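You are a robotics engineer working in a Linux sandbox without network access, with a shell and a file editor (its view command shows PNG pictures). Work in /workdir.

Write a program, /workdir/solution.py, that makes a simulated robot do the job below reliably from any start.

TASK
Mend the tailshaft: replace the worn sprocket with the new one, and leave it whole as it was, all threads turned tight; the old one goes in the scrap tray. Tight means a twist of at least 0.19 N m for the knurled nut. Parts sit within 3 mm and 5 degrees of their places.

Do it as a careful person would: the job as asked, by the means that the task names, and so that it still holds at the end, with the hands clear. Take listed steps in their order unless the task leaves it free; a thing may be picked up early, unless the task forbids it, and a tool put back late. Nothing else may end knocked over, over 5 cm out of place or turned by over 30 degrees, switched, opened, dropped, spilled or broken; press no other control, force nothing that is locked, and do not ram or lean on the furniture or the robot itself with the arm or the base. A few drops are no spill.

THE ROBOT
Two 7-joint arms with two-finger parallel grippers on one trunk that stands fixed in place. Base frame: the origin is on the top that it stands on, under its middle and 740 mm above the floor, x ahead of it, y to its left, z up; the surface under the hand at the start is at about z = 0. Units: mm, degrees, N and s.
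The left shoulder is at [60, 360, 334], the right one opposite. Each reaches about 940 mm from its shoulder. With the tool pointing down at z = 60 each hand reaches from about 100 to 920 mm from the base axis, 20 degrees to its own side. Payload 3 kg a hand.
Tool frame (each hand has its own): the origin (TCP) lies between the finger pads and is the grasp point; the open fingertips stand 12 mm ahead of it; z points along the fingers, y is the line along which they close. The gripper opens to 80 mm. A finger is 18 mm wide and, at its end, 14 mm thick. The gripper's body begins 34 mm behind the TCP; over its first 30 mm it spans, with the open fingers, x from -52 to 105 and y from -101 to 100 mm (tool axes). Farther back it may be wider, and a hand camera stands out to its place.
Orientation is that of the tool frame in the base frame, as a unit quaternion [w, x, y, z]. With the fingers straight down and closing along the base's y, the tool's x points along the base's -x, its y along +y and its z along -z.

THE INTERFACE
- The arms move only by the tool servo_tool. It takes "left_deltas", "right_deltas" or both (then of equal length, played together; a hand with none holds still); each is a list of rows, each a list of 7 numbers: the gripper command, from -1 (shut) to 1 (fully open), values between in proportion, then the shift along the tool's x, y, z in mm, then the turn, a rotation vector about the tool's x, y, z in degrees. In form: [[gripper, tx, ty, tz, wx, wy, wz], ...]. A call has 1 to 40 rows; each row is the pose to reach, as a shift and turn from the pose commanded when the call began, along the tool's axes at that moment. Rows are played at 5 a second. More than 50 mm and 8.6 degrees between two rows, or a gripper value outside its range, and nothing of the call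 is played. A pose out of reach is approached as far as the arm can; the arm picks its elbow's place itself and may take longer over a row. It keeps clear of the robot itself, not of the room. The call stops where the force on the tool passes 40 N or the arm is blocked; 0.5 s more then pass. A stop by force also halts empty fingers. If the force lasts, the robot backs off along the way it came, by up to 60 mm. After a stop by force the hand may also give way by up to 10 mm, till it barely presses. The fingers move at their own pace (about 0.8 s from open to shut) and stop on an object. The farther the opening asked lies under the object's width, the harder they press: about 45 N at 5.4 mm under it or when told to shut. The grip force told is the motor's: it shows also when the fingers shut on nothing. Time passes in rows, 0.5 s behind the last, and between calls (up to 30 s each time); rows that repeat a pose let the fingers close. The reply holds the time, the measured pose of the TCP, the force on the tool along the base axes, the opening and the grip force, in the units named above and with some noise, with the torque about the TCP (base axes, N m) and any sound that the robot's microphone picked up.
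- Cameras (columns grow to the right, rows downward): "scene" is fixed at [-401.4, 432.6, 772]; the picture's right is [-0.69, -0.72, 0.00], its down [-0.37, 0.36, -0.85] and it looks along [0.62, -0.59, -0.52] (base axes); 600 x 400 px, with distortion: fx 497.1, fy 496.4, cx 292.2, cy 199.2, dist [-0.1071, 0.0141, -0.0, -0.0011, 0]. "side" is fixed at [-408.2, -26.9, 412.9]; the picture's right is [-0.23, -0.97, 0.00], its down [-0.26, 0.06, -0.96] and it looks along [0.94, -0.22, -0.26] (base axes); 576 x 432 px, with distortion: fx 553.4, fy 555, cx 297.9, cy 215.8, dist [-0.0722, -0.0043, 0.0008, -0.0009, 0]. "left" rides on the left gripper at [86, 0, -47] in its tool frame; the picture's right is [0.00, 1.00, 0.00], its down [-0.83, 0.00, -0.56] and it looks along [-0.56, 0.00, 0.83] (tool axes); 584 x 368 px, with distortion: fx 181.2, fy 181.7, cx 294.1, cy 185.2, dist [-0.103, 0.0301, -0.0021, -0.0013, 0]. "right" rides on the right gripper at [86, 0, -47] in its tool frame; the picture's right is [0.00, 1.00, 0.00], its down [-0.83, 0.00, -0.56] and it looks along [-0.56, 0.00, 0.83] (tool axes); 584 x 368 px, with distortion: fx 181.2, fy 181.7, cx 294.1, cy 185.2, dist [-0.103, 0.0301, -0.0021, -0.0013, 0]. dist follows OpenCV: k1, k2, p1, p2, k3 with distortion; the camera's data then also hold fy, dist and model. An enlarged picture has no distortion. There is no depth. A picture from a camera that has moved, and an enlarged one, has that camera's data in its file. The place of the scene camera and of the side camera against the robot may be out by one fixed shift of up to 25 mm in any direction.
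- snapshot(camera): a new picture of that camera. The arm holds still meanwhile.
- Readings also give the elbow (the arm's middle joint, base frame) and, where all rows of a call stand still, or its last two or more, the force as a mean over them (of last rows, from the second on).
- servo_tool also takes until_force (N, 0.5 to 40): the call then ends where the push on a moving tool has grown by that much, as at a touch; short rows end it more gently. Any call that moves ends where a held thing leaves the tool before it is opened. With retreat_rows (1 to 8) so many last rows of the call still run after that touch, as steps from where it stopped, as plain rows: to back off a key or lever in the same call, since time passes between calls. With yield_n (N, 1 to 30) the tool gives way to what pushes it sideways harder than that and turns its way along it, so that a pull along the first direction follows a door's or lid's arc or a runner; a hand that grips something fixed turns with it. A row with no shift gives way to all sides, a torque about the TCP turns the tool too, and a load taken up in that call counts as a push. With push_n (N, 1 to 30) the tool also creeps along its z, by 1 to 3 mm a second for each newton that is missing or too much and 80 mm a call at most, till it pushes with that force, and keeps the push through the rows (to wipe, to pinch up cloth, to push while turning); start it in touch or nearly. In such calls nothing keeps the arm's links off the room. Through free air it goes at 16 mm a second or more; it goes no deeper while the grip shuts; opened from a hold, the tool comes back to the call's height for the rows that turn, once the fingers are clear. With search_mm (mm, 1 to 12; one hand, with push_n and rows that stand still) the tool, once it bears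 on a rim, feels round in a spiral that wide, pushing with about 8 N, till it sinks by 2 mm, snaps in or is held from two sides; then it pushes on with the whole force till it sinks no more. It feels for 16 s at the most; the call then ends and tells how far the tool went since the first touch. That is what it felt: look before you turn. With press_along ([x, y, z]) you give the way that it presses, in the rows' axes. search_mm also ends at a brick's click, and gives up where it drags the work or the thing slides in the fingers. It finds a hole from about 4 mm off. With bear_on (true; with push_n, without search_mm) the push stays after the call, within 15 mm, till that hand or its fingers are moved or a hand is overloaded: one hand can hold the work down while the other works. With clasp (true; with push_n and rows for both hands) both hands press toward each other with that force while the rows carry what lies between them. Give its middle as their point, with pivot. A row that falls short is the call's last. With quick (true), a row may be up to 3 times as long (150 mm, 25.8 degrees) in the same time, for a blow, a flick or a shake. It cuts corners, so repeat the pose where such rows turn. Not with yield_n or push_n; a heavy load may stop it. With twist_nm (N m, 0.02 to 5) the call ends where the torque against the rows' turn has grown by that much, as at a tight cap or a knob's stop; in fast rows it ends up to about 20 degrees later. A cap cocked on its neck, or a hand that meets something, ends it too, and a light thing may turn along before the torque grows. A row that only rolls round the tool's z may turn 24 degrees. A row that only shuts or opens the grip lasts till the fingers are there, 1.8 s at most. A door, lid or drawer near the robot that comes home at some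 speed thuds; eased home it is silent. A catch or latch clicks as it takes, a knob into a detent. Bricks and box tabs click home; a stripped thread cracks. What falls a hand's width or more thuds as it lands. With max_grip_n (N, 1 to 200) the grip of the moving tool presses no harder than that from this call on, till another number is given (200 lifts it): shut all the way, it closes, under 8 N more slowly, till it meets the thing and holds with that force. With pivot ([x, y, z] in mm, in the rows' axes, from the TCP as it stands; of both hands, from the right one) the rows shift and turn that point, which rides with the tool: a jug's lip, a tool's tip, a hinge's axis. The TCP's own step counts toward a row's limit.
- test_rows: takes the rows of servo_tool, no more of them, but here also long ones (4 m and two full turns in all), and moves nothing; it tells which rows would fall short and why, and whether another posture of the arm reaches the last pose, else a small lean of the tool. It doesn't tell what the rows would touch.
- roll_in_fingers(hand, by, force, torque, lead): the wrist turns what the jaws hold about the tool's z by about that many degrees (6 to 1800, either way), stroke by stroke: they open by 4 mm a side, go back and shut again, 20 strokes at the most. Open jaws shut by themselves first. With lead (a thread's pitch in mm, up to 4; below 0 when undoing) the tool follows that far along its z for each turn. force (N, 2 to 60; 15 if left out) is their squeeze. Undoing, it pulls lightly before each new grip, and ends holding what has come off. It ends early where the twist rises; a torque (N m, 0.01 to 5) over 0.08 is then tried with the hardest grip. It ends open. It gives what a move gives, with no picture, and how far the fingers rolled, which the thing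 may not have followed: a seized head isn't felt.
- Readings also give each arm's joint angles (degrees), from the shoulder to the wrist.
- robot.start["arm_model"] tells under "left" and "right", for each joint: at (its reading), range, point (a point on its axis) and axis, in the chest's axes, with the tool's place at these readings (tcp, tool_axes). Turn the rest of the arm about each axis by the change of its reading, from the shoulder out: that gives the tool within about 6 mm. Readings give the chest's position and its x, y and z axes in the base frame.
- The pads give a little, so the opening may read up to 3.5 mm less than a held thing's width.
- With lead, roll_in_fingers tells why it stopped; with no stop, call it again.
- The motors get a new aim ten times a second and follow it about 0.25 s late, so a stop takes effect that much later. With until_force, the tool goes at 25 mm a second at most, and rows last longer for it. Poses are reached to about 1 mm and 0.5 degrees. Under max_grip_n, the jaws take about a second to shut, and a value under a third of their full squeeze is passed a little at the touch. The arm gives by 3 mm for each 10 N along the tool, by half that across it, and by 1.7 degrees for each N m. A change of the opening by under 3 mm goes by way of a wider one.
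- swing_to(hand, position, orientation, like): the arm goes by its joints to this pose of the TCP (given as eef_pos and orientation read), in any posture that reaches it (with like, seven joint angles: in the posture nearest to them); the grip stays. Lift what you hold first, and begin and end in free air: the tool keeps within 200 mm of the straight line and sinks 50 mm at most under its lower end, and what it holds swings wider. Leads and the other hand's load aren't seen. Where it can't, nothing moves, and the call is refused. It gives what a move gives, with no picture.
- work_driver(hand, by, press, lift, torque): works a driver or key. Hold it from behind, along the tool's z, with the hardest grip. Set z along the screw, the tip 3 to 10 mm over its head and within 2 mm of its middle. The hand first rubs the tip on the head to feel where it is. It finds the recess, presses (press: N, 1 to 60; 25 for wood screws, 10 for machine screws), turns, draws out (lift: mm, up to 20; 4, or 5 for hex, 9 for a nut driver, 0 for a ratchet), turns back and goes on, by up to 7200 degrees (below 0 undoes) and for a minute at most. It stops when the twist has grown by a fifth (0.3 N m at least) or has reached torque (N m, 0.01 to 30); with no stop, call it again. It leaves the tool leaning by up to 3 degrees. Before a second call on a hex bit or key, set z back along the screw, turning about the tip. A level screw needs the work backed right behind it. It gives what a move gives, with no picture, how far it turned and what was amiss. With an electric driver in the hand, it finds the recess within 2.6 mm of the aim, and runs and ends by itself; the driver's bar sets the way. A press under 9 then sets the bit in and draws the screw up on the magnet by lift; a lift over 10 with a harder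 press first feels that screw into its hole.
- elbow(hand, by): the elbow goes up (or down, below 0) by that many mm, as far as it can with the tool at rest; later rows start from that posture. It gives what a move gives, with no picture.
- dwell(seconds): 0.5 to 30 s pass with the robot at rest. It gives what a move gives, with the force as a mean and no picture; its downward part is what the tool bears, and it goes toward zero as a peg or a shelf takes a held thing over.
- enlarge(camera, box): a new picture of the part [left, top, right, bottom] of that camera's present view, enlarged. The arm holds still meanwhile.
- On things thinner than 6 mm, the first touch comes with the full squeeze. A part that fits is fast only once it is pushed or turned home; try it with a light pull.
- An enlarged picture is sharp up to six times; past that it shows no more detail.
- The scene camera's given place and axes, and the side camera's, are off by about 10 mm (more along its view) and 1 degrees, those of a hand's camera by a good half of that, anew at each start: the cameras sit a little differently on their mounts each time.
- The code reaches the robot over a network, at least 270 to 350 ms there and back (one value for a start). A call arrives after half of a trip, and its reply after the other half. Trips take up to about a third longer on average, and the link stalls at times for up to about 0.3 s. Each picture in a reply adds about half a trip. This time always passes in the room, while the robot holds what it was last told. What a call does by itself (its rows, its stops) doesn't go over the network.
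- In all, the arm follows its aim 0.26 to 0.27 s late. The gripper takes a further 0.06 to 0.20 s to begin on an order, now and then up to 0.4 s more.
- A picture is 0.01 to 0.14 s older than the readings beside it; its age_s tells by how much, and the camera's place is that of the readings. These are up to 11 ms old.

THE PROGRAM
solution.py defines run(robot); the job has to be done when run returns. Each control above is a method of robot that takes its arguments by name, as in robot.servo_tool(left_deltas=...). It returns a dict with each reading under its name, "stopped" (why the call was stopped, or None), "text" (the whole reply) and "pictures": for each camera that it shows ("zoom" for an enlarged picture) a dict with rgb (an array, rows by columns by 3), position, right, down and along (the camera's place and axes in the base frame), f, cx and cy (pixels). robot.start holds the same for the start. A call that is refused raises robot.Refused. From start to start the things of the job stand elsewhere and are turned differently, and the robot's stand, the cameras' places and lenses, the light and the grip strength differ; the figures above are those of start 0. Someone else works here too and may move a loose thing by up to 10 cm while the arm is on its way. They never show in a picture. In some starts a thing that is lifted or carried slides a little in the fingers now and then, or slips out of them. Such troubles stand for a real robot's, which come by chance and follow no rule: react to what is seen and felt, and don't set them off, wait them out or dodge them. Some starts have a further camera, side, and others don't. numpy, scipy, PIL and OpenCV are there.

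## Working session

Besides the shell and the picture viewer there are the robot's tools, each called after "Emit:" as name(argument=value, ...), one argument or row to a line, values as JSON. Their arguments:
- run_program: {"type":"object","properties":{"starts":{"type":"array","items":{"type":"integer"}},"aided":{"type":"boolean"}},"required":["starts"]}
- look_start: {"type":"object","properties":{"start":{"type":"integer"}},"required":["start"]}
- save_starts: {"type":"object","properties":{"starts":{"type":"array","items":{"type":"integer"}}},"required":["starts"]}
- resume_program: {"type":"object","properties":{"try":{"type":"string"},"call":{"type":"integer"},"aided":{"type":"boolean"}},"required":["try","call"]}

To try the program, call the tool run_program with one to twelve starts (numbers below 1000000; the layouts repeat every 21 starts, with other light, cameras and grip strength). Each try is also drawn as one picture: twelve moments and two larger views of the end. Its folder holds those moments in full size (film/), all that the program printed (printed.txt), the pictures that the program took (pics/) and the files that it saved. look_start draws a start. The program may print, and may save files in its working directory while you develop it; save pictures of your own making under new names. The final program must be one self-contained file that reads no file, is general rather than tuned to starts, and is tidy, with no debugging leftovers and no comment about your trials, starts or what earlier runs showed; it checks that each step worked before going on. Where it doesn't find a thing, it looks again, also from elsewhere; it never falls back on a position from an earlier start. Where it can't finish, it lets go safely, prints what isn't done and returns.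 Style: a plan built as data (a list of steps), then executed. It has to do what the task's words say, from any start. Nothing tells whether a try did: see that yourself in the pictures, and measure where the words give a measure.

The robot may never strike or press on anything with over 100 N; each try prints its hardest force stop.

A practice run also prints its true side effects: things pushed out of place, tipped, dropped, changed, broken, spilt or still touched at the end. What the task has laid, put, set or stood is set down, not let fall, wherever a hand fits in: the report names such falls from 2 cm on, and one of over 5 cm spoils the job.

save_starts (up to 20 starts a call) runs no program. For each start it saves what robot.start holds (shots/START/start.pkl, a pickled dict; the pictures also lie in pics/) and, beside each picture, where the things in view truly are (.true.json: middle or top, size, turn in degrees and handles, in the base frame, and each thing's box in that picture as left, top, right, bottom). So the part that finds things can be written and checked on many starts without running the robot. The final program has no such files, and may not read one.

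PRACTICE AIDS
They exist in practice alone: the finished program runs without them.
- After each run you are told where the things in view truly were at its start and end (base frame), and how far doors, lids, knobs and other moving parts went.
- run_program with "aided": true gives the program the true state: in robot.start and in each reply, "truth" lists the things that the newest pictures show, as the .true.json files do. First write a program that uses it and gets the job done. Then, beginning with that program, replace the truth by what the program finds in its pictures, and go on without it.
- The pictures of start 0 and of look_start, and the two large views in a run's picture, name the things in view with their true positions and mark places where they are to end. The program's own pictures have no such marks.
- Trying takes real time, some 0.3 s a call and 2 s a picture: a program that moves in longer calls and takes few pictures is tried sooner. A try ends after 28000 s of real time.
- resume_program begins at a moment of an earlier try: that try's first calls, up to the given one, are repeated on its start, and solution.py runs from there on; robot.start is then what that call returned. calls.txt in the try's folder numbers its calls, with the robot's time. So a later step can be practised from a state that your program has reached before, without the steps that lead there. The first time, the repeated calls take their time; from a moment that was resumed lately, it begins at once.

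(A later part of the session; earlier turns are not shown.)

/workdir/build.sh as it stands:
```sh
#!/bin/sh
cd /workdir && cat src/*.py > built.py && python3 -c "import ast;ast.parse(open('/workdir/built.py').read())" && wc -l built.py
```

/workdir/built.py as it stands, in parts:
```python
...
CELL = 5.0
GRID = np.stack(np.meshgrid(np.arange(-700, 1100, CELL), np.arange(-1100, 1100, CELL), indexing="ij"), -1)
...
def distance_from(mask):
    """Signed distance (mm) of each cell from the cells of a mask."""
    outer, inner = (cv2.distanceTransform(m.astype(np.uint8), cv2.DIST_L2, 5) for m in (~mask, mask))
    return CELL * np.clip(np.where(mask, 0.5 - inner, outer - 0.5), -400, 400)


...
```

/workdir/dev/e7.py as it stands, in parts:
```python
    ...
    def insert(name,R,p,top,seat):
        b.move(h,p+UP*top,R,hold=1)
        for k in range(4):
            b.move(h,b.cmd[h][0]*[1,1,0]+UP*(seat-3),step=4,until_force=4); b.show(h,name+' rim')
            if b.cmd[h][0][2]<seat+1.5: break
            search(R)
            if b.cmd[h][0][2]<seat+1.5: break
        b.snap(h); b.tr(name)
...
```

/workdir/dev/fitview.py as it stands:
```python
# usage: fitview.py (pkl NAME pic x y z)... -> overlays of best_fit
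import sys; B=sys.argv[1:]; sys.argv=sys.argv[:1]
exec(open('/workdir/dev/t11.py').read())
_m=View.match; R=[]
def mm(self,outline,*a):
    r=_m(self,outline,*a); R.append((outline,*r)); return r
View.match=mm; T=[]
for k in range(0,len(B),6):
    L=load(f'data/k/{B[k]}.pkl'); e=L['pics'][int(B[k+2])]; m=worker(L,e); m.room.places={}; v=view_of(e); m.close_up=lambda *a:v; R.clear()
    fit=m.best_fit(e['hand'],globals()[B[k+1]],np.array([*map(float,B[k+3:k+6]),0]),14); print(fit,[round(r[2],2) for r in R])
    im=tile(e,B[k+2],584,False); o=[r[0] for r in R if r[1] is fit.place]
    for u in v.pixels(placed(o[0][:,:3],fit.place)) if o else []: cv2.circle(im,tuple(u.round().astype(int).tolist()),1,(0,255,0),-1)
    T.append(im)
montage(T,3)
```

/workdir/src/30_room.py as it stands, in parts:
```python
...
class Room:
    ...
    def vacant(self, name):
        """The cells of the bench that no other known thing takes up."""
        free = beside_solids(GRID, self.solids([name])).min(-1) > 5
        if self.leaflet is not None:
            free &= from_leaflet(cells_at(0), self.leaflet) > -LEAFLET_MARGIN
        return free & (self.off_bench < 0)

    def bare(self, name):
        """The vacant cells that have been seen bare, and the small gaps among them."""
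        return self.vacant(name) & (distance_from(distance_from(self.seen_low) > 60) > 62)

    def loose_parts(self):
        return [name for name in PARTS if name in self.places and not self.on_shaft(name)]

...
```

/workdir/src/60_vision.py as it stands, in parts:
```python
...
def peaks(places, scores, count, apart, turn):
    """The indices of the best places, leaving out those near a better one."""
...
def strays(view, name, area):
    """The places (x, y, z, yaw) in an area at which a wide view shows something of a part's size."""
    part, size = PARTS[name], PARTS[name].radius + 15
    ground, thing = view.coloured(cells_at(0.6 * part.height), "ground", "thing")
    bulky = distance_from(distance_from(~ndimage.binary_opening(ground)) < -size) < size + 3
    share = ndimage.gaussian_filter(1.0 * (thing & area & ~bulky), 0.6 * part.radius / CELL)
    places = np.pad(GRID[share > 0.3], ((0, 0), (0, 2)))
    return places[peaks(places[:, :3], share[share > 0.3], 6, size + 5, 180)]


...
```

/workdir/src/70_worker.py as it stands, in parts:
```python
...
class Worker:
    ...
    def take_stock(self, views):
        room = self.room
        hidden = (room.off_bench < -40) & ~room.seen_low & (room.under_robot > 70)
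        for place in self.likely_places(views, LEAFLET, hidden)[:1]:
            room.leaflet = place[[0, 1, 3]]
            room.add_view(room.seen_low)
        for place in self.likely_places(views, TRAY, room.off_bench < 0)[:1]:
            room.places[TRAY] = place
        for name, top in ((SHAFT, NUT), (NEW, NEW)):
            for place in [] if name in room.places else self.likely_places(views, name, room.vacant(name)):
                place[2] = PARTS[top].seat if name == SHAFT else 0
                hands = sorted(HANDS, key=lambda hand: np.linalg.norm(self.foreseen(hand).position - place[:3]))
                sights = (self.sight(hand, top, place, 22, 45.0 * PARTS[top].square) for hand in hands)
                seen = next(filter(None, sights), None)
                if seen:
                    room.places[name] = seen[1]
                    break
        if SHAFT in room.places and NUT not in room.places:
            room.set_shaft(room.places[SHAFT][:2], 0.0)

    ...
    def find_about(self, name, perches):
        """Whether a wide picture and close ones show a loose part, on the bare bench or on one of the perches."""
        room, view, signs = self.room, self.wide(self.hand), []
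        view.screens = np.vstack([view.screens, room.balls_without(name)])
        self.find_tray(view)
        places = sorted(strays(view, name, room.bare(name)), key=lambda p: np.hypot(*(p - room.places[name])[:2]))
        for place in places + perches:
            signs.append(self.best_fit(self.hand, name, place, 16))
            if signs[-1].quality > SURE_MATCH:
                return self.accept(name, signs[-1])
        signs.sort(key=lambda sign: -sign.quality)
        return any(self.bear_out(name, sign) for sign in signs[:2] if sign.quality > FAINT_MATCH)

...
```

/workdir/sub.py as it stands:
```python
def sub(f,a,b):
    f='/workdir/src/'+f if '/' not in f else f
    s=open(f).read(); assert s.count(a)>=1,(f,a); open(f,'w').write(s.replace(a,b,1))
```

View /workdir/viz/a.png

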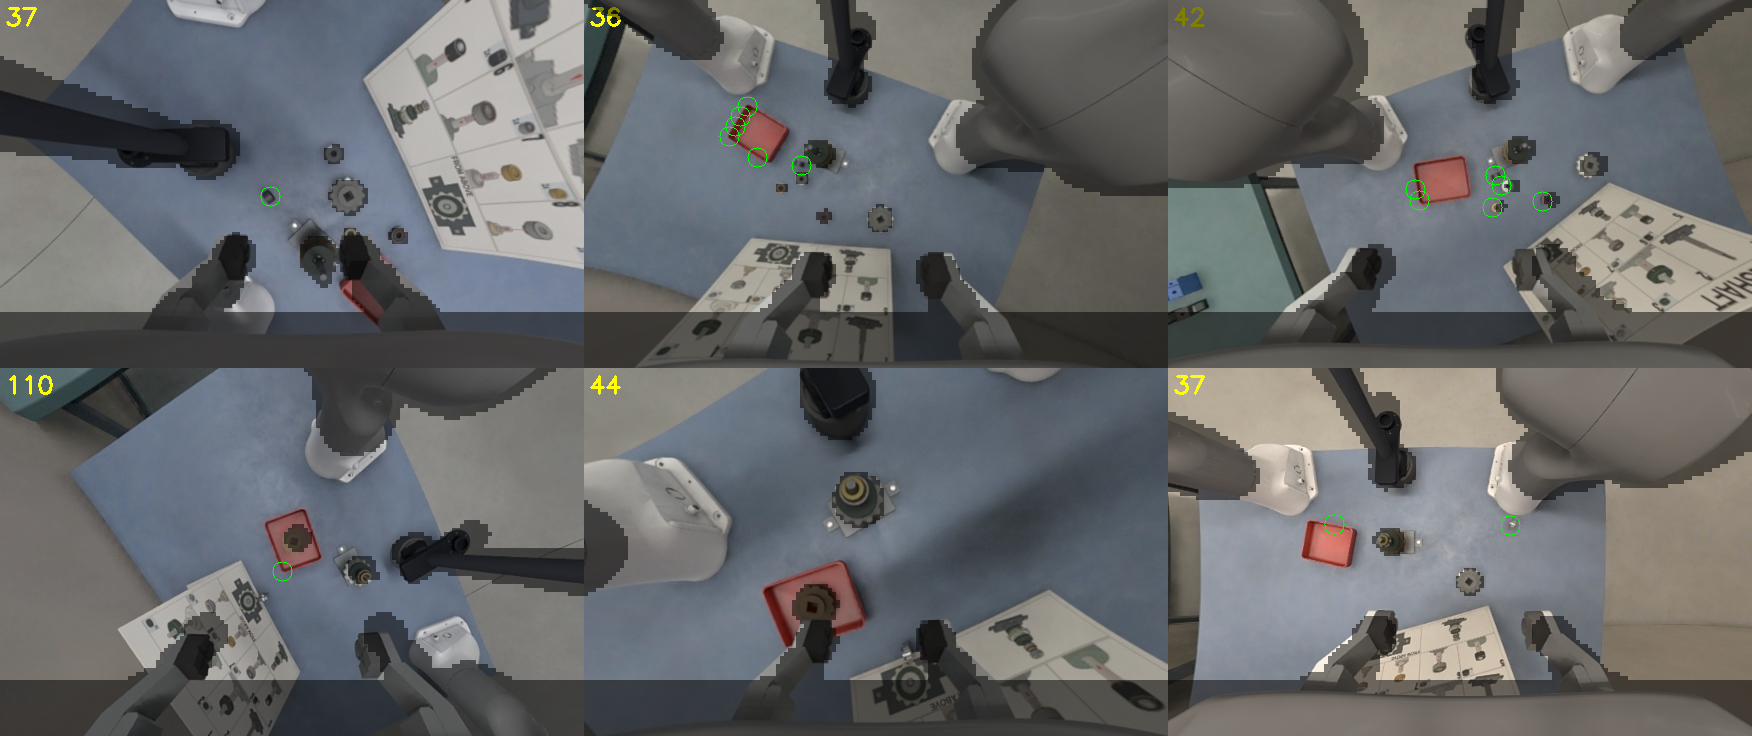

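```bash
cd /workdir && cat > /tmp/e5.py <<'E'
import sys; sys.path.insert(0,'/workdir'); from sub import sub
sub('60_vision.py','''    bulky = distance_from(distance_from(~ndimage.binary_opening(ground)) < -size) < size + 3
    share = ndimage.gaussian_filter(1.0 * (thing & area & ~bulky), 0.6 * part.radius / CELL)
    places = np.pad(GRID[share > 0.3], ((0, 0), (0, 2)))
    return places[peaks(places[:, :3], share[share > 0.3], 6, size + 5, 180)]
''','''    bulky = distance_from(distance_from(~ndimage.binary_opening(ground)) < -size - 15) < size + 15
    small = ndimage.binary_opening(thing & area & ~bulky, np.ones((2, 2)))
    share = ndimage.gaussian_filter(1.0 * small, 0.6 * part.radius / CELL)
    places = np.pad(GRID[share > 0.15], ((0, 0), (0, 2)))
    return places[peaks(places[:, :3], share[share > 0.15], 6, size + 5, 180)]
''')
E
python3 /tmp/e5.py; ./build.sh;  python3 dev/t16.py data/k/036_start*.pkl data/k/029_start44.pkl data/k/035_start106.pkl data/k/027_start3[4-9].pkl | grep -v "\[\]$" | grep -v "start14\|start7\|start9" | sed 's/\[[-0-9, ]*\]//g' | cut -c1-220
```

```text
2006 built.py
/036_start0 ['144:disc', '170:disc', '220:disc~18', '226:disc~18', '265:disc', '270:disc~18']
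/036_start1 ['61:disc', '66:eeve']
036_start12 ['38: nut', '44: nut', '50: nut', '62: nut', '110: nut~21', '117: nut', '123: nut', '129: nut~17', '142: nut', '150: nut']
/036_start5 ['31:cket~17']
029_start44 ['46: nut~16', '48: nut~17']
35_start106 ['11: nut', '17: nut~20', '116: nut~19']
027_start38 ['15:eeve']
{'junk': np.int64(540), 'pics': 301, 'hit': 165, 'miss': 59, 'near': 12}
```

```bash
cd /workdir && python3 - <<'E'
import sys; sys.path.insert(0,'/workdir'); from sub import sub
def between(f,a,b,new):
    s=open('/workdir/src/'+f).read(); i=s.index(a); j=s.index(b,i); open('/workdir/src/'+f,'w').write(s[:i]+new+s[j:])
between('30_room.py','    def bare(','    def loose_parts','')
sub('70_worker.py','room.bare(name)','room.vacant(name)')
E
./build.sh; sed -i 's/m.room.places={};/m.room.floor_at=lambda n,p,z=p0[2]:z;/' dev/t14.py; sed -i 's/m.room.places={};/m.room.floor_at=lambda n,p:float(B[k+5]);/' dev/fitview.py
(timeout 570 python3 dev/t14.py flat 0.5 data/k/036_start*.pkl data/k/027_start3[4-9].pkl > /tmp/flat.txt 2>&1 &) ; timeout 570 python3 dev/t14.py cross 0.3 data/k/036_start*.pkl | cut -c1-150; cat /tmp/flat.txt | cut -c1-150 | tail -50
```

```text
2002 built.py
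036_start0 339 spacer sleeve leaning q 0.33 d 9.5 yaw 270 z 0 ('bearing', 0, 9.0) [ 399. -185.] dist 129
036_start1 85 knurled nut upside down q 0.37 d 2.5 yaw 0 z 0 (' sleeve', 0, -80.0) [ 226. -119.] dist 197
036_start1 151 knurled nut upside down q 0.37 d 2.5 yaw 0 z 0 (' sleeve', 0, -80.0) [ 227. -117.] dist 197
036_start1 349 knurled nut upside down q 0.31 d 2.8 yaw 0 z 0 (' sleeve', 0, -80.0) [ 230. -118.] dist 314
036_start1 587 knurled nut upright q 0.45 d 1.8 yaw 0 z 0 (' sleeve', 0, -80.0) [ 227. -117.] dist 197
036_start1 684 knurled nut upside down q 0.34 d 2.5 yaw 0 z 0 (' sleeve', 0, -80.0) [ 230. -117.] dist 314
036_start1 731 knurled nut upside down q 0.35 d 2.9 yaw 0 z 0 (' sleeve', 0, -80.0) [ 230. -117.] dist 315
036_start1 761 knurled nut upright q 0.48 d 2.4 yaw 0 z 0 (' sleeve', 0, -80.0) [ 228. -117.] dist 200
036_start12 28 knurled nut upright q 0.52 d 2.0 yaw 0 z 0 (' sleeve', 0, -86.0) [340. 101.] dist 157
036_start12 156 spacer sleeve on edge q 0.32 d 6.4 yaw 79 z 0 ('led nut', 90, 171.0) [ 424. -110.] dist 201
036_start16 14 spacer sleeve upright q 0.31 d 0.9 yaw 0 z 0 ('led nut', 180, -127.0) [357. -81.] dist 160
036_start16 126 spacer sleeve upright q 0.61 d 5.8 yaw 0 z 0 ('bearing', 0, 0.0) [246. -85.] dist 288
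036_start16 161 knurled nut upside down q 0.34 d 0.7 yaw 0 z 0 (' sleeve', 0, -90.0) [ 180. -543.] dist 597
036_start16 165 knurled nut upside down q 0.35 d 0.7 yaw 0 z 0 (' sleeve', 0, -90.0) [ 180. -543.] dist 601
036_start19 33 spacer sleeve on edge q 0.37 d 7.2 yaw 162 z 0 ('procket', 0, -16.0) [202.  64.] dist 318
036_start2 12 spacer sleeve upright q 0.34 d 5.5 yaw 0 z 0 ('led nut', 0, 37.0) [ 362. -195.] dist 224
036_start5 49 spacer sleeve leaning q 0.34 d 10.5 yaw 180 z 0 (' collar', 0, -76.0) [352.   8.] dist 152
036_start7 177 spacer sleeve on edge q 0.38 d 13.8 yaw 146 z 8 ('bearing', 90, 51.0) [233. 129.] dist 370
036_start9 17 spacer sleeve upright q 0.31 d 4.9 yaw 0 z 8 ('led nut', 180, 108.0) [147.  49.] dist 312
036_start9 37 knurled nut leaning q 0.33 d 2.7 yaw 45 z 0 ('procket', 0, -75.0) [  37. -158.] dist 667
036_start9 97 spacer sleeve on edge q 0.32 d 9.4 yaw 13 z 0 ('procket', 0, -75.0) [  43. -154.] dist 649
cross 180 [0.0, 0.0, 0.0, 0.31, 0.61] time 1.3 6.0
036_start0 74 thrust collar upright q 0.00 d 7.5 yaw 0 z 0 (' collar', 0, -36.0) [ 296. -172.] dist 321
036_start0 274 knurled nut on edge q 0.25 d 13.5 yaw 229 z 0 ('led nut', 0, 63.0) [249. -16.] dist 666
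036_start16 96 shaft bearing on edge q 0.18 d 3.6 yaw 156 z 0 ('bearing', 0, 0.0) [239. -78.] dist 169
036_start16 126 shaft bearing on edge q 0.23 d 9.8 yaw 36 z 0 ('bearing', 0, 0.0) [242. -91.] dist 288
036_start16 131 shaft bearing leaning q 0.24 d 5.6 yaw 315 z 0 ('bearing', 0, 0.0) [239. -76.] dist 206
036_start16 134 shaft bearing upright q 0.35 d 1.1 yaw 0 z 0 ('bearing', 0, 0.0) [242. -81.] dist 142
036_start9 17 knurled nut leaning q 0.24 d 12.1 yaw 135 z 8 ('led nut', 180, 108.0) [143.  42.] dist 312
027_start39 7 new sprocket upright q 0.38 d 4.2 yaw -8 z 0 ('procket', 0, -98.0) [119.  29.] dist 300
flat 273 [0.0, 0.48, 0.62, 0.79, 0.86] time 0.5 6.4
```

```bash
cd /workdir; cat build.sh mk.sh; wc -l src/*.py; ls dev runs | head -100
```

```text
#!/bin/sh
cd /workdir && cat src/*.py > built.py && python3 -c "import ast;ast.parse(open('/workdir/built.py').read())" && wc -l built.py
#!/bin/sh
# usage: ./mk.sh [extra python appended]
cd /workdir && ./build.sh && (cat built.py dev/log.py; echo "$1") > solution.py
    74 src/10_head.py
   100 src/15_parts.py
   151 src/20_arm.py
   251 src/30_room.py
   204 src/40_plan.py
    98 src/50_motion.py
   299 src/60_vision.py
   314 src/70_worker.py
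   511 src/80_job.py
  2002 total
dev:
built_030.py
built_036.py
c1.py
c2.py
c3.py
cams5.py
dragtest.py
drops.py
dropsum.py
e1.py
e10.py
e2.py
e3.py
e4.py
e5.py
e6.py
e7.py
e8.py
e9.py
exp_nut.py
fitview.py
flip.py
flip2.py
kin0.py
lg.sh
lib0.py
lib1.py
log.py
moves.py
natslips.py
nutdrop.py
nutstat.py
off.sh
onshaft.py
overs.py
probe.py
pv.py
qs.py
rad.py
sv.py
sv2.py
sv3.py
t1.py
t10.py
t11.py
t12.py
t13.py
t14.py
t15.py
t16.py
t17.py
t2.py
t3.py
t4.py
t5.py
t6.py
t7.py
t8.py
t9.py
tints.py
tip.py
util.py
v1.py
v2.py
where.py
xlib.py

runs:
003_start5
004_start5
005_start5
006_start5
007_start7
008_start5
009_start5
010_start5
011_start5
012_start5
013_start5
014_start0
014_start1
014_start11
014_start13
014_start14
014_start15
014_start18
014_start2
014_start3
014_start7
014_start8
014_start9
015_start5
016_start11
016_start5
016_start9
017_start5
018_start0
018_start14
018_start18
```

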